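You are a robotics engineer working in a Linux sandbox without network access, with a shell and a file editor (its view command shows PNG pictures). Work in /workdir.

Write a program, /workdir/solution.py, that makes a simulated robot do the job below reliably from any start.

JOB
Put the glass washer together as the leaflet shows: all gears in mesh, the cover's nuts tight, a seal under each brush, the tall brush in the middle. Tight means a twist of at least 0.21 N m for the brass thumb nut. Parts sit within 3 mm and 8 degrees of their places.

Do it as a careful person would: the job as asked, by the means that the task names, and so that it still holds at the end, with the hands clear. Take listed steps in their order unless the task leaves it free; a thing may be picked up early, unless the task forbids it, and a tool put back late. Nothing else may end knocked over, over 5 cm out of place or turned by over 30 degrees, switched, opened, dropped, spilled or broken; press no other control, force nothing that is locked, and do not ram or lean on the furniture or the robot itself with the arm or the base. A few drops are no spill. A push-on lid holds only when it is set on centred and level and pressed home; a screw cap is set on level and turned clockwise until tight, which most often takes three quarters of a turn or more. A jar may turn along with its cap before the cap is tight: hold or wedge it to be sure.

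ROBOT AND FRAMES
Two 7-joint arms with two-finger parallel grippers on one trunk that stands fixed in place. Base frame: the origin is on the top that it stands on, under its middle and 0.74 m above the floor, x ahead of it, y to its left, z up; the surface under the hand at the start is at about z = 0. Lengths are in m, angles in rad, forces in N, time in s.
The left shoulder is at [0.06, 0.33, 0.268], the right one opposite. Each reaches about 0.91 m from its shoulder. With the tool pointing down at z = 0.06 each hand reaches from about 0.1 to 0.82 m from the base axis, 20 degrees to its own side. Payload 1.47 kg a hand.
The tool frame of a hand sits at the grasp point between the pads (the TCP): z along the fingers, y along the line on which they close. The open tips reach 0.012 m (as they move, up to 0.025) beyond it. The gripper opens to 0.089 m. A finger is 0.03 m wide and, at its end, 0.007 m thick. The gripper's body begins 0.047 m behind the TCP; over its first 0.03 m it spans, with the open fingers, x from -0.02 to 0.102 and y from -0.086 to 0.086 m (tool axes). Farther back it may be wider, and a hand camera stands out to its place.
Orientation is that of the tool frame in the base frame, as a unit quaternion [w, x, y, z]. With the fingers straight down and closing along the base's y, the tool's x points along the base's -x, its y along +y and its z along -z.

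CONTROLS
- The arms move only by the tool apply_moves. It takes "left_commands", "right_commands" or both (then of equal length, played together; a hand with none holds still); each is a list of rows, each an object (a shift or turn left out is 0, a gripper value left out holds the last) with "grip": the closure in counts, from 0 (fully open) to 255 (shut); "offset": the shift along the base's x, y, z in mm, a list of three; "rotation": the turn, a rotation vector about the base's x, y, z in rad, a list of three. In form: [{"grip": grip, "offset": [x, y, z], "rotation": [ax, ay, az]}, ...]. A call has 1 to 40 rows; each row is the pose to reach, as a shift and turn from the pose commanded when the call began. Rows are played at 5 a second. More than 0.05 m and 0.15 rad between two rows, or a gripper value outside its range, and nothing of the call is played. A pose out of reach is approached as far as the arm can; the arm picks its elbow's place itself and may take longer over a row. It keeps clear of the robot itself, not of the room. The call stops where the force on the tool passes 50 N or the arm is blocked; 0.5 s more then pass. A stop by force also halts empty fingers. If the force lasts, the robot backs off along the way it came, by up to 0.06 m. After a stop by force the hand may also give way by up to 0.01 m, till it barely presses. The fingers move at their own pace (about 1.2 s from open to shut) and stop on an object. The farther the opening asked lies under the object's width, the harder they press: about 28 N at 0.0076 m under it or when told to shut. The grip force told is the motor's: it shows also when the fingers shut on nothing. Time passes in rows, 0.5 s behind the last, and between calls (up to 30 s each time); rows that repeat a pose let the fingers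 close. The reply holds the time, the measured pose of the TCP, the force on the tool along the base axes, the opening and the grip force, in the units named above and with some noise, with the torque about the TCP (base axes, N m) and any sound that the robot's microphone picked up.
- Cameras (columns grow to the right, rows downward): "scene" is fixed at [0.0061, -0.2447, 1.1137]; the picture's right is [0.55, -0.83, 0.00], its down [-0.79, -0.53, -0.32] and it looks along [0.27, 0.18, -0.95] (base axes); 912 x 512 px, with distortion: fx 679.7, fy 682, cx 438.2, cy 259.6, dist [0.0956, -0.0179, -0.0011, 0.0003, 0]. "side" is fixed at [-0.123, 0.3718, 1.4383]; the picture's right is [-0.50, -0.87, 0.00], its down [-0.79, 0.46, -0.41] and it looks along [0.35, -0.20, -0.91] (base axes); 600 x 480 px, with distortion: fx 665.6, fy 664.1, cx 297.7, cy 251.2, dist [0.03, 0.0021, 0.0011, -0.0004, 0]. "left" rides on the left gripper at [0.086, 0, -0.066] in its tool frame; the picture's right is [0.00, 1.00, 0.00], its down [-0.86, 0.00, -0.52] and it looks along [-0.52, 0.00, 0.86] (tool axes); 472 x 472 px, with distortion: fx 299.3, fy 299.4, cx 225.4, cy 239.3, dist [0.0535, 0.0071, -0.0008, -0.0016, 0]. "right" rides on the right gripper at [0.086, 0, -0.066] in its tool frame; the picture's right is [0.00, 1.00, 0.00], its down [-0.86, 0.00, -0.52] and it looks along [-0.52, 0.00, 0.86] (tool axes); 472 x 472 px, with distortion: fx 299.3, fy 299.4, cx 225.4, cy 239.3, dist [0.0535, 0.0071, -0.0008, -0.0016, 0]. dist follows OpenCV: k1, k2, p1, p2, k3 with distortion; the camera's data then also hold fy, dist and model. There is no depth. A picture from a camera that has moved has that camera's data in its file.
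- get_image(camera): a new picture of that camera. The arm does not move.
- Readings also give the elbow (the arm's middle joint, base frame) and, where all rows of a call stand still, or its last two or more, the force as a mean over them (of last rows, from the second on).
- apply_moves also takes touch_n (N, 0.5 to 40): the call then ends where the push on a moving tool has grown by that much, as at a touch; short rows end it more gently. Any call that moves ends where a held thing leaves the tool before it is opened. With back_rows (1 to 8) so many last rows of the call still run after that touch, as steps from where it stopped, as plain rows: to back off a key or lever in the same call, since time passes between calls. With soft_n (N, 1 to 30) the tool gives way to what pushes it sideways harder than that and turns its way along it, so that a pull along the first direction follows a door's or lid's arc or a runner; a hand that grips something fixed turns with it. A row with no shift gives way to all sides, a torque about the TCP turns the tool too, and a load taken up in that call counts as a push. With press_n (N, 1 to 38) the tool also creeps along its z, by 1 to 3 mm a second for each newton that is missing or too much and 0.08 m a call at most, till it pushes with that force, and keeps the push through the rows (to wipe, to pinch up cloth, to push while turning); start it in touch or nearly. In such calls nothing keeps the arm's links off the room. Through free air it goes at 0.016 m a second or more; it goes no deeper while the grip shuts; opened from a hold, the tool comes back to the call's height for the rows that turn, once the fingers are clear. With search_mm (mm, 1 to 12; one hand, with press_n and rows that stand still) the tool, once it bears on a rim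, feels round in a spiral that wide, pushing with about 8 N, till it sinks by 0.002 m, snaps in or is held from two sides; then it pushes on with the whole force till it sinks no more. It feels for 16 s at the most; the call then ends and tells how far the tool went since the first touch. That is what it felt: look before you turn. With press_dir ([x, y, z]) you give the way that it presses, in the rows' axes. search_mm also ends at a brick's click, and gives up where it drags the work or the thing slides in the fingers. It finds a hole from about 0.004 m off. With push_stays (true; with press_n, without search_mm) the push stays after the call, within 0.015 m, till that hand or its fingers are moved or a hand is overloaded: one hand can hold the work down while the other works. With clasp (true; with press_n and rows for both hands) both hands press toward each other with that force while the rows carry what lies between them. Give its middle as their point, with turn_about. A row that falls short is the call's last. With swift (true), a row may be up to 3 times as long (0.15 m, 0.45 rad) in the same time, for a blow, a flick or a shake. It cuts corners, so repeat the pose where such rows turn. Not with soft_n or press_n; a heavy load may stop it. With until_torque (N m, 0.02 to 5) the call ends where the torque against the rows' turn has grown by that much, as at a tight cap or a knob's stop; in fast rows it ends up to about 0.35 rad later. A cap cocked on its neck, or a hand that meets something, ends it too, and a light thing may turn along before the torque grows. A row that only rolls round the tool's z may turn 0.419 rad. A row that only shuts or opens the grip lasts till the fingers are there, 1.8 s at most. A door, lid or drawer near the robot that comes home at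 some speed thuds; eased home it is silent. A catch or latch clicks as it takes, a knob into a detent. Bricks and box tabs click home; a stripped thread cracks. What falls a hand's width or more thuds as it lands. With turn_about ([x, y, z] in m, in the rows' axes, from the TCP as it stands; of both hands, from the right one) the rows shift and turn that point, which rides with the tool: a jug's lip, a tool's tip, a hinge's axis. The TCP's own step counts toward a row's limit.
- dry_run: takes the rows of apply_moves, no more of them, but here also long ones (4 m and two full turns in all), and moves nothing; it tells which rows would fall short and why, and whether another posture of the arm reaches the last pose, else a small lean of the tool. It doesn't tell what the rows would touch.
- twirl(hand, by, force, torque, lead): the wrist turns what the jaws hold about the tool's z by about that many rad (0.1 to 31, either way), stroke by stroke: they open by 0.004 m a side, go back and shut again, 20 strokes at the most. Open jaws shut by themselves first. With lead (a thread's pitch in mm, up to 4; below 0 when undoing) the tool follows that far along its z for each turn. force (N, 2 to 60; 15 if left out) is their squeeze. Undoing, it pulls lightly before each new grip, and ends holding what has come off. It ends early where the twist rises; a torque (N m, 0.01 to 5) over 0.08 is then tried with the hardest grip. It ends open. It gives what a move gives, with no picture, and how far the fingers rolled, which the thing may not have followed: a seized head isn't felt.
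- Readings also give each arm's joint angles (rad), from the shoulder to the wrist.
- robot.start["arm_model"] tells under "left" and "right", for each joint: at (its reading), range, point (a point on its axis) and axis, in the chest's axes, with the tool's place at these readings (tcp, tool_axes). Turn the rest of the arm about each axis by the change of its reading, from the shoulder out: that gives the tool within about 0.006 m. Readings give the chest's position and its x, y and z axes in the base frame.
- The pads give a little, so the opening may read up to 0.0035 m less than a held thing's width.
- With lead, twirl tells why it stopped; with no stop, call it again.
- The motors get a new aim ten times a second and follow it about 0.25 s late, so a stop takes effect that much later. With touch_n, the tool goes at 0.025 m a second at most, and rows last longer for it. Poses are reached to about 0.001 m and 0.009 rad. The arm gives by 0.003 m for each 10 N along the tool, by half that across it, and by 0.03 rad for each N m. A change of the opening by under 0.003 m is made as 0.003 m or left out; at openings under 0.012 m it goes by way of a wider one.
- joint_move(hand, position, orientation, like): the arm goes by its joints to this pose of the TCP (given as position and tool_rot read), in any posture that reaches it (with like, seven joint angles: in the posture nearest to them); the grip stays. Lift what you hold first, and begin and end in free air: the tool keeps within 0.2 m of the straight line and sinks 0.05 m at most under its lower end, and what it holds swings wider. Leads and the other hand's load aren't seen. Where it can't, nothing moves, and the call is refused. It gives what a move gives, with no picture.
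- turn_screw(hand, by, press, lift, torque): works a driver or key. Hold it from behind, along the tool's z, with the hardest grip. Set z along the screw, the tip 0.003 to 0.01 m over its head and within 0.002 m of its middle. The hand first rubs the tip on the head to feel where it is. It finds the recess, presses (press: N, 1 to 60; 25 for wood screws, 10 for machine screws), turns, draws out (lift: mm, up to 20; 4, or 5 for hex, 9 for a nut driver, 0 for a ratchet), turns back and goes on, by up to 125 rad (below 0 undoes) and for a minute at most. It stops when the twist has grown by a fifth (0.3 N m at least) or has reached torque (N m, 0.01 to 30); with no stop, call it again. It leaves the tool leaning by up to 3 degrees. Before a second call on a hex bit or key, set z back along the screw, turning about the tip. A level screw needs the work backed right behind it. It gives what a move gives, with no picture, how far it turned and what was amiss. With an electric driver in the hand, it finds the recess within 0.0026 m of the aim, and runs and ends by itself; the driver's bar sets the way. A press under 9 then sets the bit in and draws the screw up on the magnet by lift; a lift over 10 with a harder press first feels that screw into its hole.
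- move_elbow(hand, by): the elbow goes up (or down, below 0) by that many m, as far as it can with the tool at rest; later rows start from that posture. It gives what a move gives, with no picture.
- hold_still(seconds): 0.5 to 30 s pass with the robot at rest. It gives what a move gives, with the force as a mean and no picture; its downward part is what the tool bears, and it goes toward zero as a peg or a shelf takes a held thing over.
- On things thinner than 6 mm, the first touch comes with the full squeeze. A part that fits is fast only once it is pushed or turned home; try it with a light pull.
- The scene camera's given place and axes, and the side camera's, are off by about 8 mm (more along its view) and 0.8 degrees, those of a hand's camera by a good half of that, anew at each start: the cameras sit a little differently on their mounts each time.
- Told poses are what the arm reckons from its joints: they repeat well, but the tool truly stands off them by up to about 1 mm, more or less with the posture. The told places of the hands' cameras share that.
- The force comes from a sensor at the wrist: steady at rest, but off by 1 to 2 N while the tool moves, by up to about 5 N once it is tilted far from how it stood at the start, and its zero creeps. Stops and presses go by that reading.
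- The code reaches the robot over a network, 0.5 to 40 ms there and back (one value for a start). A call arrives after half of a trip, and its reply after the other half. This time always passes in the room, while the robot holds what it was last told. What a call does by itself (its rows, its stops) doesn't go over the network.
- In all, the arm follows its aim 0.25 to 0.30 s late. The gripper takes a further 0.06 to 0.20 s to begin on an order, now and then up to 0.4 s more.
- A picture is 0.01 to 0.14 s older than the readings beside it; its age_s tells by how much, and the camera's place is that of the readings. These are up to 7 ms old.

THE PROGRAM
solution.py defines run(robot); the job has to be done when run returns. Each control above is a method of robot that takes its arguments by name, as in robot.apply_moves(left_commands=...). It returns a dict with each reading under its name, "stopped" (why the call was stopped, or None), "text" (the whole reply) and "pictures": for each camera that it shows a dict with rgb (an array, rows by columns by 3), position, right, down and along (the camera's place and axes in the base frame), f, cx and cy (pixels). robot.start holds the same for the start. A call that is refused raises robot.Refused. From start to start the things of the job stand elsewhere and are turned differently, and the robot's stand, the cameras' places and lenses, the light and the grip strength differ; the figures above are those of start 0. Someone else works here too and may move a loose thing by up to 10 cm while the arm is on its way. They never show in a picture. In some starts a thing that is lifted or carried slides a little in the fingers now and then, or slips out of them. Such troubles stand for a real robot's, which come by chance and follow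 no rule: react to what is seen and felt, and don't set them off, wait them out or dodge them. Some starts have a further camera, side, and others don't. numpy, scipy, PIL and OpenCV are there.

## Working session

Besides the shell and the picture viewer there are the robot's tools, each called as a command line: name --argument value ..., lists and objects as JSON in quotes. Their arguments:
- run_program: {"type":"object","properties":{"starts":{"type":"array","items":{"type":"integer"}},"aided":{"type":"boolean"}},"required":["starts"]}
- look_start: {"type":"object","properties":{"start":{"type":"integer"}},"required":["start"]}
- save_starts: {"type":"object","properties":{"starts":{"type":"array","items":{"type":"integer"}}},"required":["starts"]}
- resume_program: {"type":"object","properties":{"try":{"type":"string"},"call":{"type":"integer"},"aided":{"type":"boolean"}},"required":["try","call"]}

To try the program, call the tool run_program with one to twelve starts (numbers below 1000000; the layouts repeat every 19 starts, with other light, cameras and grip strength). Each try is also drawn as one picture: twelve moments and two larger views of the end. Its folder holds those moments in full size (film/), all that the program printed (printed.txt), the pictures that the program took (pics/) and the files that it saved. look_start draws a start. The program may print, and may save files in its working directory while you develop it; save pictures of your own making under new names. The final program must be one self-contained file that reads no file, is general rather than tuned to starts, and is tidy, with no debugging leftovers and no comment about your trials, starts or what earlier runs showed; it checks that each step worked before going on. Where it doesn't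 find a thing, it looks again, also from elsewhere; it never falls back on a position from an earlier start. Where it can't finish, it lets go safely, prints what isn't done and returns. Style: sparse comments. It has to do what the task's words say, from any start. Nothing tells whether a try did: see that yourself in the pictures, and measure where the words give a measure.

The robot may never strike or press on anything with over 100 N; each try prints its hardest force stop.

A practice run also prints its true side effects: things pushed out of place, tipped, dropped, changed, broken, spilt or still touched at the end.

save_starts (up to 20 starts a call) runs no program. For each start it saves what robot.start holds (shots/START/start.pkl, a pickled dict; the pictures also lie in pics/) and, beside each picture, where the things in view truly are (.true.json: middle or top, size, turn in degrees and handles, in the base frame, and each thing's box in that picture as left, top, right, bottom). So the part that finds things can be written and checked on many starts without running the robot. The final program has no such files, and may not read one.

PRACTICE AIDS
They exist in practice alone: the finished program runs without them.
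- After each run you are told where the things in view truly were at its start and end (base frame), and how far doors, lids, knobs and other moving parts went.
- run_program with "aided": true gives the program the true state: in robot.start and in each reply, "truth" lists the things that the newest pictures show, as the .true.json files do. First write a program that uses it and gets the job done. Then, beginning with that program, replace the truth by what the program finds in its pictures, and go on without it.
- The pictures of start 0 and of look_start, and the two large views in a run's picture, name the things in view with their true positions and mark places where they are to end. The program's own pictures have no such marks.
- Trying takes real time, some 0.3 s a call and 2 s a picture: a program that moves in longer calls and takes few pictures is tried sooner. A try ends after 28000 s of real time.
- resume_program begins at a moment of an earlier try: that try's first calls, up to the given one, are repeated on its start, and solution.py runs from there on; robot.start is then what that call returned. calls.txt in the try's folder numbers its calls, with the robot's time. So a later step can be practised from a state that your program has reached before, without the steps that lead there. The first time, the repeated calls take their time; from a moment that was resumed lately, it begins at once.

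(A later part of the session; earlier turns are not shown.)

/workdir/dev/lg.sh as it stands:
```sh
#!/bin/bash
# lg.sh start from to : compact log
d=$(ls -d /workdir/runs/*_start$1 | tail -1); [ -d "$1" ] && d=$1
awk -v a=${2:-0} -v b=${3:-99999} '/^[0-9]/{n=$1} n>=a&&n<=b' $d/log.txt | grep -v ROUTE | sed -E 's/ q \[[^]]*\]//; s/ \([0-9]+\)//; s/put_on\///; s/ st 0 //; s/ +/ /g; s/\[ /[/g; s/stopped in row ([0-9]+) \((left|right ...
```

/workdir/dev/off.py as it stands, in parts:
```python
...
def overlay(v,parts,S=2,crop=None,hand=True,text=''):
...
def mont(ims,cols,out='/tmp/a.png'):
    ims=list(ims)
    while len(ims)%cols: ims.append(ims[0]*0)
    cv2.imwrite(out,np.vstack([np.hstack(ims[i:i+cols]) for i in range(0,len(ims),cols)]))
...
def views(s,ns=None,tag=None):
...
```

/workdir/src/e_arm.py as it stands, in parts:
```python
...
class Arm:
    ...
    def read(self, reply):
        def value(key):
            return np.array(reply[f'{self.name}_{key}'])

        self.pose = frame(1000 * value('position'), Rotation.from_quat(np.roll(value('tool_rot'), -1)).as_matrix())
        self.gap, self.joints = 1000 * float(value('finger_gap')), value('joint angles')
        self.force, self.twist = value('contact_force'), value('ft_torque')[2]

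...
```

View /tmp/a.png

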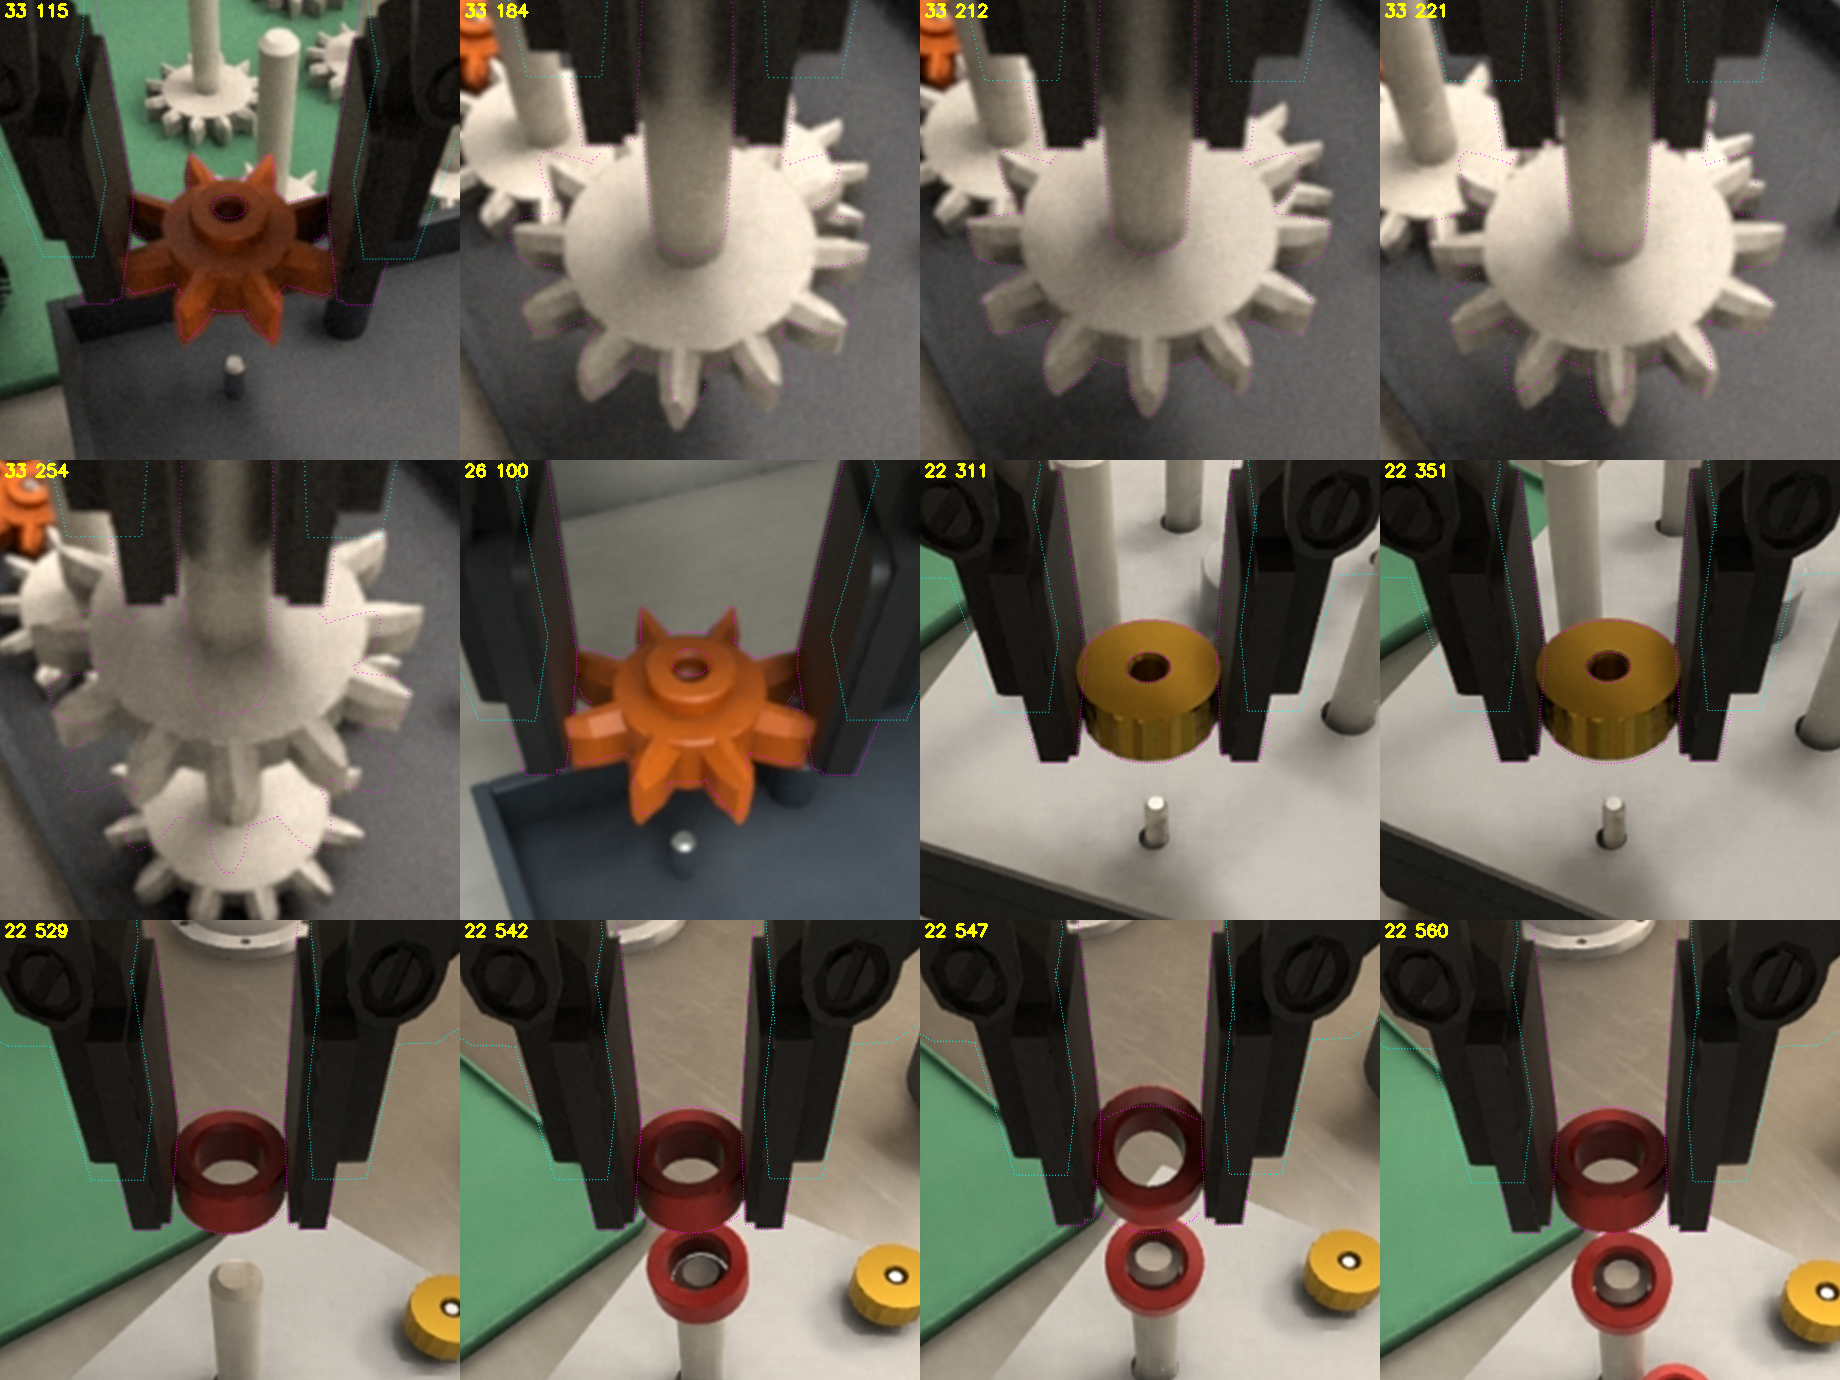

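```bash
cd /workdir && W=120 dev/lg.sh 22 298 460 | grep -v "^[0-9]* [0-9.]* . [a-z_/]*travel" | sed 's/tighten/t/; s/: the force.*//' | awk 'NR<75 || NR>118'; W=120 dev/lg.sh 35 228 242
```

```text
301 436.0 r take [523.4 -194.7 80.4] h49.9/0.3 gap 36.7 g 0.1 F [0. -0.4 0. ] M 0.010 
 MEASURE 302 nut slack 6 [522.64 -194.83 5. ] moved [-0.84 -0.18] 0.00 share 0.81
303 437.1 r take/settle [522.9 -195. 50.9] h49.9/0.3 gap 36.7 g 0.1 F [0.1 -0.6 0.1] M 0.020 
304 438.4 r take/lower [523. -194.9 33.4] h49.9/0.1 gap 36.7 g 0.0 F [-0.1 -0.6 0.1] M 0.010 
305 439.6 r take/grip [523.1 -195. 34.3] h49.9/0.1 gap 28.0 g 24.5 F [-0.3 -0.6 0.3] M 0.010 
306 441.2 r take/rise [522.7 -194.7 78.9] h49.9/0.1 gap 28.0 g 25.2 F [0.1 -0.5 -0.5] M 0.010 
310 447.7 r insert [418.4 162.5 143.9] h39.6/0.0 gap 28.0 g 25.0 F [-0.2 -0.5 -0.5] M 0.010 
 HELD 311 nut [-1.33 0.01 0.93] [0.01 2. -0. ] share 0.90
 MEASURE 311 base slack 4 [321.66 126.81 0. ] moved [-0.07 -0.51] 0.21 share 0.81
 MEASURE 311 base slack 1 [321.77 127.31 0. ] moved [0.11 0.5 ] 0.25 share 0.88
312 449.0 r insert/settle [418.9 164.3 123.1] h40.1/0.0 gap 28.0 g 24.6 F [-0.1 -0.3 -0.8] M 0.010 
313 450.5 r insert/lower [419.1 164.6 117.2] h40.1/0.1 gap 28.0 g 24.7 F [0.1 0. 0.4] M 0.010STOP5
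314 451.6 r insert/rise [419.6 164.3 145. ] h40.1/0.0 gap 28.0 g 25.3 F [0.1 -0.5 -0.6] M 0.000 
315 452.6 r insert [419.3 164.3 144.8] h40.1/0.0 gap 28.0 g 25.1 F [-0.1 -0.6 -0.5] M 0.000 
 HELD 316 nut [-0.43 0.02 0.33] [-0. -0.24 -0. ] share 0.90
 MEASURE 316 base slack 4 [319.56 126.13 0. ] moved [-2.21 -1.18] -0.24 share 0.80
 MEASURE 316 base slack 1 [319.76 126.83 0. ] moved [0.21 0.7 ] -0.22 share 0.85
317 453.9 r insert/settle [419.2 164.1 123.6] h40.1/0.0 gap 28.0 g 24.5 F [-0.1 -0.4 -0.4] M 0.010 
318 455.4 r insert/lower [419.6 164.8 117.5] h40.1/0.1 gap 28.0 g 24.4 F [0.1 -0.3 0.4] M 0.010STOP5
319 456.6 r insert/rise [419.4 164.1 145.6] h40.1/0.1 gap 28.0 g 24.7 F [-0.1 -0.5 -0.7] M 0.010 
320 457.6 r insert [419.3 164.1 145.1] h40.1/0.0 gap 28.0 g 25.0 F [0.1 -0.5 -0.6] M 0.010 
 HELD 321 nut [-0.07 0.02 0.03] [-0. -1.21 -0. ] share 0.89
 MEASURE 321 base slack 4 [319.5 126. 0. ] moved [-0.27 -0.82] 0.21 share 0.79
 MEASURE 321 base slack 1 [321.5 126.95 0. ] moved [2. 0.94] 0.31 share 0.87
322 458.9 r insert/settle [417.9 163.3 123.4] h40.1/0.0 gap 28.0 g 24.3 F [0.1 -0.5 -0.4] M 0.020 
323 460.4 r insert/lower [418.6 163.6 116.3] h40.1/0.0 gap 28.0 g 25.0 F [-0.4 -0.6 0.3] M 0.010STOP5
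324 461.6 r insert/rise [418.4 163. 146.4] h40.1/0.1 gap 28.0 g 24.6 F [-0.3 -0.6 -0.5] M 0.010 
325 462.6 r insert [418.3 163. 145.9] h40.1/0.0 gap 28.0 g 24.5 F [-0.3 -0.6 -0.6] M 0.010 
 HELD 326 nut [0.01 0. -0.04] [-0. -1.57 -0. ] share 0.88
 MEASURE 326 base slack 4 [319.5 125.86 0. ] moved [-2. -1.08] -0.29 share 0.78
 MEASURE 326 base slack 1 [319.84 126.59 0. ] moved [0.34 0.73] -0.20 share 0.83
327 463.9 r insert/settle [417. 164.1 123.4] h40.1/0.0 gap 28.0 g 25.0 F [0. -0.4 -0.4] M 0.020 
328 465.4 r insert/lower [417.8 163.7 115.8] h40.1/0.0 gap 28.0 g 24.8 F [0. -1. 0.1] M 0.020STOP5
329 466.6 r insert/rise [416.9 164.2 145.9] h40.1/0.1 gap 28.0 g 25.2 F [-0.1 -0.5 -0.5] M 0.010 
330 467.6 r insert [417. 164. 145.4] h40.1/0.0 gap 28.0 g 25.2 F [-0.2 -0.4 -0.5] M 0.020 
 HELD 331 nut [0.04 0.01 -0.08] [-0.01 -2.36 0. ] share 0.87
 MEASURE 331 base slack 4 [319.7 125.81 0. ] moved [-0.14 -0.77] 0.20 share 0.77
 MEASURE 331 base slack 1 [321.84 126.92 0. ] moved [2.14 1.1 ] 0.15 share 0.87
332 468.9 r insert/settle [421.2 162.2 123.2] h40.1/0.4 gap 28.0 g 24.9 F [0. -0.4 -0.4] M 0.020 
333 469.7 r insert/settle [419.9 163.8 123.9] h40.2/0.4 gap 28.0 g 25.1 F [-0.1 -0.6 -0.1] M 0.020 
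334 470.5 r insert/settle [420.1 162.8 123.6] h40.1/0.4 gap 28.0 g 24.6 F [0. -0.6 -0.3] M 0.010 
335 472.0 r insert/lower [421.3 162.6 117.2] h40.1/0.4 gap 28.0 g 25.3 F [-0.1 -0.6 0.6] M 0.030STOP5
336 473.2 r insert/rise [420.3 162.7 145.3] h40.1/0.4 gap 28.0 g 24.5 F [-0.2 -0.3 -0.3] M 0.020 
PRINT Trying again: the nut does not go on
337 475.0 r let_go/grip [420.4 162.7 145.3] h40.2/0.4 gap 88.6 g 0.0 F [0.1 -0.4 0. ] M 0.020 
 PLAN right nut [519.14 -138.68 5. ] [0.18 55. 0. ]
341 480.4 r take [518.8 -138.8 80.4] h54.9/-0.0 gap 37.1 g 0.2 F [-0.1 -0.4 0.2] M 0.010 
 MEASURE 342 nut slack 6 [518.28 -139.15 5. ] moved [-0.86 -0.48] 0.00 share 0.85
343 481.5 r take/settle [518.5 -139.1 51.6] h54.9/-0.0 gap 37.1 g 0.0 F [-0.1 -0.2 0.2] M 0.010 
344 482.9 r take/lower [518.1 -139. 34.3] h54.9/-0.0 gap 37.1 g 0.1 F [0.1 -0.3 0.2] M 0.010 
345 484.2 r take/grip [518.1 -139.1 34.2] h54.9/-0.0 gap 28.0 g 25.0 F [-0.3 -0.5 0.2] M 0.020 
346 485.8 r take/rise [518.4 -139.2 79.3] h54.9/-0.0 gap 28.0 g 25.1 F [0. -0.4 -0.6] M 0.000 
350 490.6 r insert [418.3 162.9 144.1] h45.2/-0.2 gap 28.0 g 24.7 F [0. -0.4 -0.5] M 0.000 
 HELD 351 nut [-1.5 0.05 0.85] [-0.01 1.99 0. ] share 0.94
 MEASURE 351 base slack 4 [319.68 126.01 0. ] moved [-2.16 -0.9 ] -0.17 share 0.76
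 MEASURE 351 base slack 1 [319.82 127.24 0. ] moved [0.13 1.23] -0.46 share 0.87
352 491.9 r insert/settle [417.5 162.7 123. ] h44.7/-0.1 gap 28.0 g 24.5 F [0. -0.3 -0.2] M 0.000 
353 493.8 r insert/lower [417.5 162.4 108.1] h44.7/-0.1 gap 27.6 g 25.5 F [0. -0.4 0.4] M 0.000STOP6
354 495.0 r grip [417.4 162.4 108.1] h44.7/-0.1 gap 36.0 g 0.0 F [0. -0.3 0.2] M 0.010 
355 496.6 r t/roll [417.5 163.4 108.7] h154.7/-0.2 gap 36.0 g 0.0 F [-0.2 -0.2 0. ] M 0.010 
356 498.0 r t/grip [417.8 163. 108.4] h154.6/-0.2 gap 26.2 g 19.2 F [-0.1 -0.2 0.3] M 0.000 
357 504.0 r t/roll [417.9 162.9 107.4] h-65.3/-0.3 gap 25.9 g 18.0 F [0.1 -0.4 0.2] M 0.020 
358 505.1 r t/grip [417.9 162.9 107.4] h-65.3/-0.3 gap 36.4 g 0.0 F [-0.2 -0.3 0.1] M 0.010 
359 507.7 r t/roll [417.6 163.2 107.5] h154.7/-0.5 gap 36.4 g 0.1 F [-0.4 -0.2 0.3] M 0.000 
360 509.1 r t/grip [417.6 163.2 107.2] h154.8/-0.4 gap 26.2 g 18.9 F [-0.4 -0.3 0.5] M 0.020 
361 513.5 r t/roll [418. 162.8 106.9] h-65.5/-0.2 gap 26.2 g 18.6 F [-0.6 -0.2 0.1] M 0.020 
362 514.5 r t/grip [418.1 162.7 106.8] h-65.5/-0.2 gap 35.7 g 0.1 F [-0.2 -0.1 0. ] M 0.010 
363 517.2 r t/roll [418.2 163. 106.8] h154.6/-0.3 gap 35.7 g 0.0 F [-0.1 -0.4 -0.1] M 0.010 
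364 518.6 r t/grip [418.2 162.9 106.7] h154.7/-0.3 gap 27.3 g 18.7 F [-0.2 -0.4 0.4] M 0.020 
365 523.4 r t/roll [417.8 163.3 106.1] h-65.3/-0.3 gap 27.3 g 18.7 F [-0.4 0.2 0.1] M 0.000 
366 524.4 r t/grip [417.8 163.3 106. ] h-65.3/-0.3 gap 36.4 g 0.0 F [-0.2 -0.2 0.2] M 0.010 
367 527.1 r t/roll [417.4 163.1 105.7] h154.6/0.0 gap 36.4 g 0.1 F [-0.2 -0.4 0.2] M 0.010 
368 528.1 r t/grip [417.8 163.2 106. ] h154.6/0.0 gap 27.6 g 19.0 F [-0.2 0. 0.5] M 0.010 
369 534.0 r t/roll [418. 163. 105.4] h-65.4/-0.1 gap 27.6 g 18.6 F [-0.3 -0.3 0.2] M 0.040 
441 653.8 r take/choose/survey/overview [469.7 -301. 300.2] h-0.1/25.0 gap 88.9 g 0.0 F [-0.6 0.5 0.4] M -0.020 
 STOCK False ta(528,-265,5) sh(512,-66,5) sh(237,338,5) sh(238,429,5) nu(515,242,0) se(443,-62,5) se(456,-227,5) se(451,
 PLAN left nut [515.26 242.58 0. ] [7.85 -30. 0. ]
446 667.6 l take [515.4 243.5 75.6] h-29.9/-0.2 gap 36.7 g 0.0 F [-0.6 1.3 -0.2] M 0.020 
 MEASURE 447 nut slack 6 [514.62 242.89 0. ] moved [-0.64 0.31] -0.00 share 0.88
448 668.6 l take/settle [514.9 243.1 46.7] h-29.9/-0.2 gap 36.7 g 0.1 F [-0.5 1.1 0. ] M 0.000 
449 670.0 l take/lower [514.2 243.4 28.9] h-30.0/0.1 gap 36.7 g 0.0 F [-0.6 1.3 -0.1] M 0.000 
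450 672.0 l take/grip [514.4 242.5 29. ] h-29.9/0.1 gap 28.0 g 25.1 F [-0.7 1.6 0.2] M 0.010 
451 673.6 l take/rise [514.4 242.6 73.6] h-29.9/0.1 gap 28.0 g 24.8 F [-0.6 1.3 -0.8] M 0.000 
455 678.6 l insert [226.7 91.5 144.4] h-69.0/-0.0 gap 28.0 g 24.7 F [-0.5 1.3 -0.5] M 0.010 
 HELD 456 nut [-0.85 -0.06 1.06] [0. 1.54 0. ] share 0.94
 MEASURE 456 base slack 4 [321.89 127.69 0. ] moved [-0.57 0.1 ] -0.45 share 0.70
 MEASURE 456 base slack 1 [320.84 128.57 0. ] moved [-1.04 0.88] -0.32 share 0.78
457 680.0 l insert/settle [224.3 92.7 123.4] h-70.0/0.1 gap 28.0 g 25.1 F [-0.6 1. -0.7] M 0.000 
458 681.4 l insert/lower [224.7 92.7 115.5] h-69.9/-0.1 gap 28.0 g 25.1 F [-0.7 1.4 -0.8] M 0.000STOP5
459 682.6 l insert/rise [224.7 92.9 145.8] h-69.9/0.0 gap 28.0 g 25.1 F [-0.5 1.2 -0.7] M 0.000 
460 683.6 l insert [224.7 92.8 145.5] h-69.9/0.0 gap 28.0 g 24.6 F [-0.4 1.2 -0.7] M 0.000 
 HELD 461 nut [-0.19 -0.03 0.12] [0.01 -1.85 -0. ] share 0.94
 MEASURE 461 base slack 4 [321.56 127.95 0. ] moved [0.71 -0.63] 0.51 share 0.76
 MEASURE 461 base slack 1 [321.61 126.35 0. ] moved [0.06 -1.59] -0.37 share 0.70
229 332.8 l take/use/park/travel [389.5 330.8 230.5] h0.0/0.0 gap 45.6 g 0.1 F [-0.2 0.1 0. ] M 0.010 
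230 335.2 r take/travel [470.2 -418.9 80. ] h74.8/-0.2 gap 22.8 g 0.0 F [0. 0.6 0.4] M 0.000 
231 336.3 r take/travel [469.9 -418.8 79.9] h74.9/-0.2 gap 36.4 g 0.1 F [0.1 0.5 0.3] M -0.010 
232 337.4 r take [470. -418.9 80. ] h74.9/-0.2 gap 36.4 g 0.2 F [0.1 0.5 0.2] M -0.010 
 MEASURE 233 nut slack 6 [470.26 -420.19 5. ] moved [0.45 -0.94] 0.00 share 0.79
234 338.4 r take/settle [470.8 -420. 53.8] h74.8/-0.5 gap 36.4 g 0.0 F [-0.3 0.4 4.8] M -0.010 
235 339.4 r take/lower [471.5 -419.8 53.9] h74.6/-0.6 gap 36.4 g 0.1 F [0.1 0.7 2.5] M -0.040STOP2: the force on the too
PRINT Trying again: the fingers met something at the nut
 PLAN right nut [470.26 -420.19 5. ] [1.22 75. 0. ]
236 340.4 r take/travel [470.1 -419.9 69.1] h75.2/0.0 gap 36.4 g 0.0 F [0.2 0.4 -0.3] M 0.000 
237 341.3 r take/travel [470. -420. 80.1] h75.2/0.0 gap 36.4 g 0.1 F [0.2 0.1 0.1] M -0.010 
238 342.3 r take [470.1 -420. 80.3] h75.2/0.0 gap 36.4 g 0.0 F [0.2 0.1 0.1] M -0.010 
 MEASURE 239 nut slack 6 [470.38 -420. 5. ] moved [0.12 0.19] 0.00 share 0.78
240 343.3 r take/settle [471.5 -420.4 53.8] h75.2/-0.3 gap 36.4 g 0.0 F [-0.3 0.6 5.6] M -0.090 
241 344.1 r take/settle [470.5 -420.2 53.8] h75.2/-0.3 gap 36.4 g 0.1 F [0. 0.2 5. ] M -0.030 
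242 345.1 r take/lower [470.4 -420. 53.8] h75.2/-0.4 gap 36.4 g 0.1 F [0.3 0.4 2. ] M 0.000STOP3: the force on the tool 
PRINT Trying again: the fingers met something at the nut
 PLAN right nut [470.38 -420. 5. ] [1.1 75. 0. ]
```

```bash
cd /workdir; W=125 dev/lg.sh 22 380 402 | sed 's/tighten/t/'; echo; W=125 dev/lg.sh 22 500 512 | sed 's/tighten/t/' ; echo; W=125 dev/lg.sh 26 88 122 | sed 's/: the force.*//' | grep -v "rise\|r insert \[\|travel"; grep -h "MOUNT" runs/010_start26/log.txt; grep -h STOCK runs/010_start*/log.txt | cut -c1-420 | head -8
```

```text
380 560.6 r t/grip [417.4 163.4 103.5] h154.7/-0.2 gap 27.6 g 19.3 F [0.1 -0.4 0.5] M 0.010 
381 565.5 r t/roll [417.8 162.7 102.9] h-65.5/-0.0 gap 27.6 g 19.3 F [-0.3 -0.4 0.4] M 0.030 
382 566.5 r t/grip [417.9 162.7 102.9] h-65.5/-0.0 gap 36.0 g 0.1 F [-0.2 0. 0.2] M 0.010 
383 569.0 r t/roll [418.1 162.8 103.4] h154.7/-0.4 gap 36.0 g 0.0 F [0.2 0. 0.4] M 0.010 
384 570.4 r t/grip [418.1 163. 103.1] h154.3/-0.4 gap 27.6 g 18.5 F [0.1 -0.2 0.4] M 0.000 
385 576.4 r t/roll [417.8 163.3 102.3] h-65.4/-0.4 gap 27.6 g 18.6 F [-0.1 0.1 0.5] M -0.010 
386 577.4 r t/grip [417.8 163.3 102.2] h-65.4/-0.4 gap 35.7 g 0.0 F [-0.1 -0.2 0.3] M 0.010 
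387 580.0 r t/roll [417.5 162.8 101.8] h154.7/-0.2 gap 35.7 g 0.1 F [-0.5 -0.2 0.3] M 0.010 
388 581.4 r t/grip [417.9 163.1 102. ] h154.7/-0.1 gap 26.9 g 19.3 F [0. 0.1 0.3] M -0.010 
389 586.6 r t/roll [417.7 163.1 100.9] h-65.6/-0.1 gap 25.9 g 16.9 F [-0.5 -0.1 0.3] M 0.000 
390 587.8 r t/grip [417.8 163.1 100.9] h-65.6/-0.1 gap 36.4 g 0.1 F [-0.2 -0.4 0.3] M 0.010 
391 590.6 r t/roll [417.6 162.9 101.1] h154.7/-0.1 gap 36.4 g 0.2 F [0.1 -0.2 0.3] M 0.010 
392 591.9 r t/grip [417.7 163.1 101.1] h154.8/-0.2 gap 26.2 g 18.2 F [0. -0.4 0.5] M 0.030 
393 596.0 r t/roll [418. 162.8 100.4] h-35.1/-0.2 gap 25.9 g 17.9 F [-0.6 -0.6 1.3] M -0.210STOP18: the torque grew by 
394 597.4 r t/grip [418. 162.8 100.4] h-34.9/-0.2 gap 25.9 g 24.4 F [1.1 1.3 0.3] M 0.080 
395 598.2 r t/roll [417.9 162.9 100.4] h-37.0/-0.2 gap 25.5 g 24.5 F [0.1 -0.7 0.3] M 0.280 
396 598.9 r t/roll [417.9 163. 100.1] h-40.1/-0.2 gap 25.5 g 24.7 F [-0.1 -0.2 0.5] M 0.360 
397 600.1 r t/grip [417.9 163. 100.1] h-40.6/-0.2 gap 36.0 g 0.0 F [0. -0.2 0.4] M 0.010 
398 601.1 r t/rise [417.9 162.8 146. ] h-40.7/-0.2 gap 36.0 g 0.1 F [-0.1 -0.4 0.3] M 0.000 
399 602.1 r t [417.8 162.7 145.5] h-40.6/-0.2 gap 36.0 g 0.0 F [0.1 -0.3 0.4] M 0.000 
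 MEASURE 400 base slack 4 [320.59 127.34 0. ] moved [0.78 0.1 ] 0.36 share 0.80
 MEASURE 400 base slack 1 [322.46 127.6 0. ] moved [1.86 0.26] 0.65 share 0.83
401 605.1 r take/choose/survey/overview/use/park/travel [389.7 -330.2 230. ] h0.0/0.0 gap 36.0 g 0.2 F [0.2 -0.3 0.6] M 0.000
402 606.6 l take/choose/survey/overview/travel [359.3 546.2 300.3] h-0.0/25.2 gap 45.5 g 0.0 F [-0.6 1.3 -0.1] M -0.090 

500 770.0 l t/roll [224.6 92.3 102.7] h179.7/0.5 gap 25.9 g 16.4 F [-0.8 -1.7 2.2] M 0.040 
501 771.2 l t/grip [224.3 93.5 101.8] h179.7/0.5 gap 36.4 g 0.0 F [-0.6 1.1 -0.1] M 0.010 
502 773.8 l t/roll [224.1 93.9 102.3] h40.0/0.3 gap 36.4 g 0.0 F [-0.6 1. 0. ] M 0.010 
503 775.3 l t/grip [224.8 92.7 102.9] h39.6/0.5 gap 26.9 g 18.4 F [2. 0. 1.1] M 0.030 
504 779.7 l t/roll [224.7 92.3 102.2] h179.7/0.2 gap 25.9 g 17.1 F [-0.9 -1.5 2.5] M 0.030 
505 780.9 l t/grip [224.5 93.3 101.2] h179.7/0.2 gap 36.4 g 0.1 F [-0.5 1. 0.2] M 0.000 
506 783.5 l t/roll [224.4 93.5 100.8] h40.1/0.0 gap 36.4 g 0.0 F [-0.6 1.1 0.1] M 0.000 
507 784.5 l t/grip [225. 92.7 101. ] h39.9/0.2 gap 26.9 g 18.1 F [2.8 -0.3 0.3] M 0.040 
508 787.8 l t/roll [224.6 92.4 100.6] h-99.7/0.5 gap 25.5 g 16.4 F [-0.6 0.1 0.1] M -0.170STOP14: the torque grew by th
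509 789.1 l t/grip [224.6 92.4 100.6] h-99.2/0.5 gap 25.5 g 24.2 F [-1.1 0.8 0.7] M -0.140 
510 789.9 l t/roll [224.7 92.4 100.6] h-101.8/0.5 gap 25.5 g 24.7 F [-0.7 1.3 0.8] M 0.160 
511 790.7 l t/roll [224.7 92.4 100.6] h-104.5/0.5 gap 25.5 g 24.4 F [-0.6 0.8 0.3] M 0.330 
512 791.6 l t/grip [224.7 92.4 100.5] h-105.1/0.5 gap 36.0 g 0.1 F [-0.6 0.9 0. ] M 0.010 

91 152.7 r take [378.3 -328.6 80.4] h-19.3/-0.0 gap 52.2 g 0.1 F [0.2 0.2 0.3] M -0.010 
 MEASURE 92 pinion slack 6 [376.79 -328.96 5. ] moved [-1.27 -0.62] -0.51 share 0.55
93 153.8 r take/settle [376.8 -328.7 51.2] h-20.0/-0.2 gap 52.2 g 0.0 F [-0.3 0.1 0. ] M 0.000 
94 155.2 r take/lower [377.2 -328.7 31.5] h-20.0/-0.0 gap 52.2 g 0.1 F [-0.2 0.2 0.5] M 0.000 
95 157.0 r take/grip [377.4 -328.7 31.7] h-20.0/-0.0 gap 43.7 g 27.2 F [-0.1 0.3 0.8] M -0.010 
 HELD 100 pinion [2.8 0.02 -1. ] [0.02 -5.1 -7.97] share 0.56
 MEASURE 100 base slack 4 [389.11 50.64 0. ] moved [0.52 -0.58] -0.04 share 0.81
101 166.4 r insert/settle [480.9 89.6 97. ] h156.5/0.4 gap 43.7 g 26.8 F [-0.3 0.1 0. ] M 0.000 
102 167.9 r insert/lower [480.5 90.3 90.6] h156.5/0.4 gap 43.7 g 27.3 F [-1. 0.2 0.1] M 0.000STOP5
 HELD 105 pinion [0.56 0.08 -0.55] [-0.06 -2.7 8.01] share 0.52
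 MEASURE 105 base slack 4 [389.03 50.62 0. ] moved [-0.08 -0.02] 0.01 share 0.84
106 171.9 r insert/settle [479.8 90.3 96.7] h157.0/0.3 gap 43.7 g 27.5 F [-0.1 0.2 0.1] M 0.000 
107 173.5 r insert/lower [480. 90.5 90. ] h157.0/0.4 gap 43.7 g 27.4 F [-0.4 0.4 -0.4] M 0.000STOP5
 HELD 110 pinion [0.46 0.03 -0.35] [0.03 -1.41 -2.81] share 0.62
 MEASURE 110 base slack 4 [389.06 50.73 0. ] moved [0.03 0.11] -0.01 share 0.82
111 177.4 r insert/settle [482.7 89. 96.9] h157.0/0.4 gap 43.7 g 27.4 F [-0.3 -0.1 0.3] M 0.000 
112 178.9 r insert/lower [482.9 89. 92.3] h157.0/0.4 gap 43.7 g 27.5 F [0. -0.1 0.6] M 0.000STOP5
 HELD 115 pinion [0.01 0. -0.11] [-0. 0.51 0.08] share 0.62
 MEASURE 115 base slack 4 [389.23 50.65 0. ] moved [0.17 -0.08] -0.01 share 0.82
116 182.6 r insert/settle [481.4 87.9 96. ] h157.0/0.4 gap 43.7 g 27.1 F [-0.5 -0.2 0.2] M 0.010 
117 184.1 r insert/lower [481.3 88.1 92.4] h157.0/0.4 gap 43.7 g 27.3 F [-0.3 0. 0.8] M -0.010STOP5
 HELD 120 pinion [0.05 -0.02 -0.05] [0.02 0.31 -0.95] share 0.61
 MEASURE 120 base slack 4 [389.08 50.42 0. ] moved [-0.15 -0.23] 0.01 share 0.81
121 187.8 r insert/settle [482.4 90.2 96.4] h157.0/0.4 gap 43.7 g 27.3 F [-0.6 0.2 0.4] M 0.000 
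122 189.2 r insert/lower [481.6 90.5 91.7] h157.0/0.4 gap 43.7 g 27.5 F [-1.4 -0.7 0.1] M 0.000STOP4
  MOUNT [-2.7  -2.45  4.56] [ 0.15 -1.51 -0.54]
  MOUNT [ 4.28 -2.36  7.08] [ 2.25 -0.02 -0.59]
  MOUNT [ 4.15 -1.88  6.51] [ 7.7   0.87 -1.54]
  MOUNT [-1.98 -2.65  4.34] [-1.97 -6.75  1.49]
  STOCK False ta(528,-266,5) sh(237,337,5) sh(512,-66,5) sh(238,429,5) ge(381,-177,5) ge(373,-84,5) ge(284,-91,5) ge(291,-184,5) ge(252,-382,0) co(397,428,5) pi(388,-269,5) nu(518,-138,5) nu(522,-193,5) se(455,-226,5) se(451,-172,5) se(460,-281,5) se(446,-117,5) se(442,-62,5)
  STOCK False ta(527,-266,5) sh(237,337,5) sh(512,-66,5) sh(238,429,5) ge(380,-177,5) ge(373,-84,5) ge(284,-91,5) ge(291,-184,5) ge(252,-382,0) co(397,428,5) pi(387,-270,5) nu(522,-193,5) nu(518,-138,5) se(455,-226,5) se(451,-171,5) se(446,-117,5) se(459,-281,5) se(442,-62,5)
  STOCK False ta(525,-265,5) sh(237,337,5) sh(512,-66,5) sh(238,429,5) ge(380,-177,5) ge(373,-84,5) ge(284,-91,5) ge(291,-184,5) ge(252,-382,0) co(397,428,5) pi(387,-270,5) nu(523,-194,5) nu(518,-138,5) se(455,-226,5) se(451,-171,5) se(446,-117,5) se(459,-281,5) se(442,-62,5)
  STOCK False ta(527,-266,5) sh(512,-67,5) sh(237,338,5) sh(238,429,5) ge(381,-177,5) ge(374,-84,5) ge(318,-258,5) ge(284,-92,5) co(397,428,5) nu(518,-138,5) nu(522,-194,5) se(442,-62,5) se(455,-226,5) se(459,-281,5) se(451,-172,5) se(447,-117,5)
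  STOCK False sh(512,-66,5) sh(237,338,5) sh(238,429,5) ge(381,-177,5) ge(374,-84,5) ge(318,-258,5) ge(284,-91,5) co(397,428,5) nu(523,-194,5) nu(519,-138,5) se(442,-62,5) se(455,-226,5) se(459,-281,5) se(451,-172,5) se(447,-117,5)
  STOCK False ta(528,-266,5) sh(237,338,5) sh(512,-67,5) sh(238,429,5) nu(514,243,0) se(443,-62,5) se(456,-227,5) se(451,-172,5) se(460,-281,5) se(447,-117,5)
  STOCK False ta(528,-265,5) sh(512,-66,5) sh(237,338,5) sh(238,429,5) nu(515,242,0) se(443,-62,5) se(456,-227,5) se(451,-172,5) se(460,-281,5) se(447,-117,5)
  STOCK False ta(517,-329,5) sh(508,-130,5) sh(239,362,5) sh(156,379,0) sh(243,270,5) ge(373,-235,5) ge(278,-146,5) ge(172,-397,0) ge(368,-142,5) ge(283,-240,5) co(398,370,5) pi(378,-328,5) se(441,-178,5) se(449,-343,5) se(446,-288,5) se(444,-232,5) se(438,-122,5)
```

```bash
cd /workdir && cat > /tmp/t.py <<'EOF'
exec(open('/workdir/dev/off.py').read())
ims=[]
for s,ns in ((35,(233,)),(22,(316,))):
  for v in views(s,ns).values():
    ims.append(overlay(v,v.parts,2,text=f'{s} {v.n}'))
mont(ims,2)
EOF
export OMP_NUM_THREADS=1 OPENBLAS_NUM_THREADS=1; python /tmp/t.py
```

```text
(no output)
```

View /tmp/a.png

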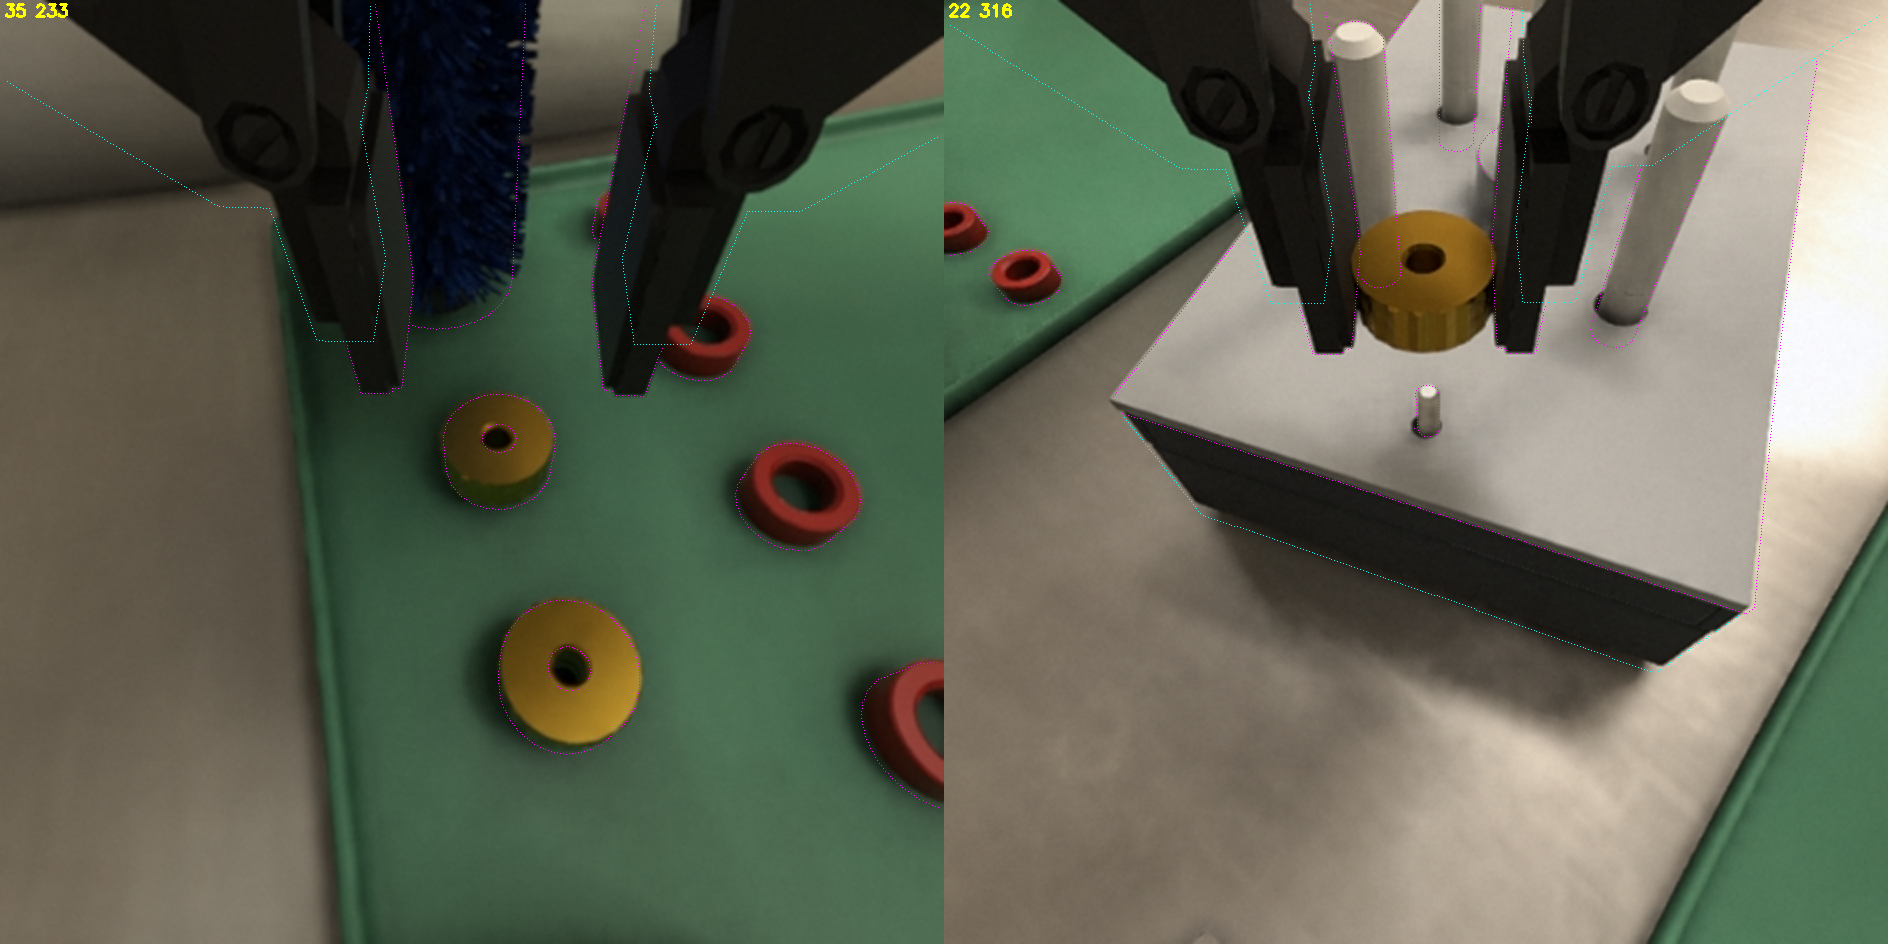

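```bash
cd /workdir && W=150 dev/lg.sh 22 129 138; echo; W=150 dev/lg.sh 22 578 585; echo; W=190 dev/lg.sh 33 290 310; ls runs/010_start35/film
```

```text
130 203.9 r take/travel [291. -184.1 149.8] h34.3/0.1 gap 21.7 g 0.0 F [0. -0.3 0. ] M 0.020 
131 205.1 r take/travel [290.9 -184.1 149.8] h34.3/0.1 gap 33.6 g 0.1 F [0. -0.5 0.1] M 0.020 
132 206.1 r take [290.9 -184. 149.7] h34.3/0.1 gap 33.6 g 0.1 F [0.1 -0.4 0.1] M 0.020 
 MEASURE 133 gear slack 6 [291.25 -184.47 5. ] moved [-0.23 -0.24] -0.02 share 0.79
134 207.2 r take/settle [291.4 -183.8 120.6] h34.3/0.0 gap 33.6 g 0.0 F [-0.2 -0.4 0.1] M 0.020 
135 209.5 r take/lower [290.8 -184.2 80.4] h34.3/0.0 gap 33.6 g 0.0 F [0.1 -0.4 0.2] M 0.020 
136 210.9 r take/grip [290.9 -184.1 80.4] h34.3/0.0 gap 0.0 g 20.2 F [0.2 -0.3 0.2] M 0.020 
137 212.1 r take/grip [290.8 -184.2 80.3] h34.3/0.0 gap 19.9 g 0.1 F [0.3 -0.5 0.1] M 0.020 
PRINT Trying again: the fingers missed the gear
 PLAN right gear [291.25 -184.47 5. ] [0.4 30. 0. ]
138 213.3 r take/travel [290.5 -184.2 129.9] h34.3/0.1 gap 19.9 g 0.0 F [0.2 -0.3 0. ] M 0.010 

578 873.3 r insert/travel [442.7 -62.2 130.8] h-174.8/-0.2 gap 22.7 g 1.7 F [0.3 -0.1 0.4] M 0.000 
579 877.1 r insert/travel [298.2 75.3 191.8] h55.6/-0.2 gap 22.7 g 2.2 F [-0.1 -0.1 0.3] M 0.000 
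580 878.1 r insert [298.4 75.2 191.6] h55.6/-0.1 gap 22.7 g 2.1 F [-0.1 -0.2 0.2] M 0.000 
 HELD 581 seal [-0.13 -0. 0.22] [0. 0.85 0. ] share 0.23
PRINT Stopped: the seal is not in the hand as it should be
582 880.1 r stand_clear/let_go/grip [297.8 75. 191.5] h55.6/-0.1 gap 88.9 g 0.1 F [-0.1 0.1 0.3] M 0.000 
583 882.8 r stand_clear/park/travel [390.2 -329.8 230.4] h0.2/0.2 gap 88.9 g 0.1 F [0.1 0.2 0.2] M 0.000 
PRINT sim 883 s, real 2371 s, cpu 94 s

291 399.2 l take/choose/survey/overview/travel [470.3 225.5 300.4] h0.1/24.8 gap 89.0 g 0.0 F [-0.8 -0.3 -0.3] M 0.030 
292 400.2 l take/choose/survey/overview [470.3 226. 300.2] h0.1/24.8 gap 89.0 g 0.1 F [-0.8 -0.3 -0.2] M 0.030 
294 402.5 l take/choose/survey/overview/travel [469.8 54.6 299.9] h0.1/24.8 gap 89.0 g 0.0 F [-0.9 -0.6 -0.4] M 0.050 
295 403.5 l take/choose/survey/overview [469.8 54.6 299.8] h0.1/24.8 gap 89.0 g 0.0 F [-1. -0.6 -0.4] M 0.050 
297 406.7 l take/choose/survey/overview/use/park/travel [390.2 487.6 229.7] h0.1/0.1 gap 89.0 g 0.0 F [0. -0.3 -0.1] M 0.010 
298 408.6 r take/choose/survey/overview/travel [470.3 -117. 300.3] h0.1/25.1 gap 88.3 g 0.0 F [0.2 -0.3 0.3] M 0.030 
299 409.6 r take/choose/survey/overview [470.3 -117. 300.2] h-0.0/25.1 gap 88.3 g 0.0 F [0.1 -0.5 0.3] M 0.030 
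301 411.2 r take/choose/survey/overview/travel [470. -289.8 300. ] h0.1/24.8 gap 88.3 g 0.0 F [0.3 -0.2 0.2] M 0.000 
302 412.2 r take/choose/survey/overview [470.2 -289.6 300.1] h0.1/24.7 gap 88.3 g 0.0 F [0.2 -0.2 0.5] M 0.010 
 STOCK False ta(420,-240,5) sh(420,-40,5) sh(207,478,5) sh(207,386,5) ge(566,56,0) co(365,478,5) nu(420,-168,5) nu(420,-112,5) se(350,-195,5) se(350,-29,5) se(350,-250,5) se(350,-140,5) se(3
 PLAN left gear [566.31 56.02 0. ] [1.68 -30. 0. ]
304 421.5 r take/use/park/travel [390. -329.3 230.3] h-0.1/0.2 gap 88.3 g 0.0 F [-0.2 -0.4 0.6] M 0.000 
305 424.2 l take/travel [542. 264.4 190.6] h-13.4/-0.9 gap 89.0 g 0.0 F [-0.3 -0.6 -0.2] M 0.010stopped (left hand): the arm was blocked; the commanded pose is now the measured one {'the lef
PRINT Trying again: stopped (left hand): the arm was blocked; the commanded pose is now the measured one
 PLAN left gear [566.31 56.02 0. ] [1.68 -30. 0. ]
306 426.6 l take/travel [539.8 242.3 177.6] h-14.5/-0.9 gap 89.0 g 0.0 F [-0.1 -0.4 -0.6] M 0.010stopped (left hand): the arm was blocked (forearm on something outside); the commanded pose i
PRINT Stopped: stopped (left hand): the arm was blocked (forearm on something outside); the commanded pose is now the measured one
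307 428.1 l stand_clear/park/travel [389.8 487.5 230.1] h0.1/0.1 gap 89.0 g 0.1 F [-0.3 -0.4 -0.3] M 0.020 {'hardest press of base, trunk or arm so far': '133 N', 'stops so far': 2}
PRINT sim 428 s, real 766 s, cpu 68 s
00_0s.png
01_17s.png
02_42s.png
03_60s.png
04_85s.png
05_114s.png
06_161s.png
07_189s.png
08_222s.png
09_260s.png
10_327s.png
11_366s.png
```

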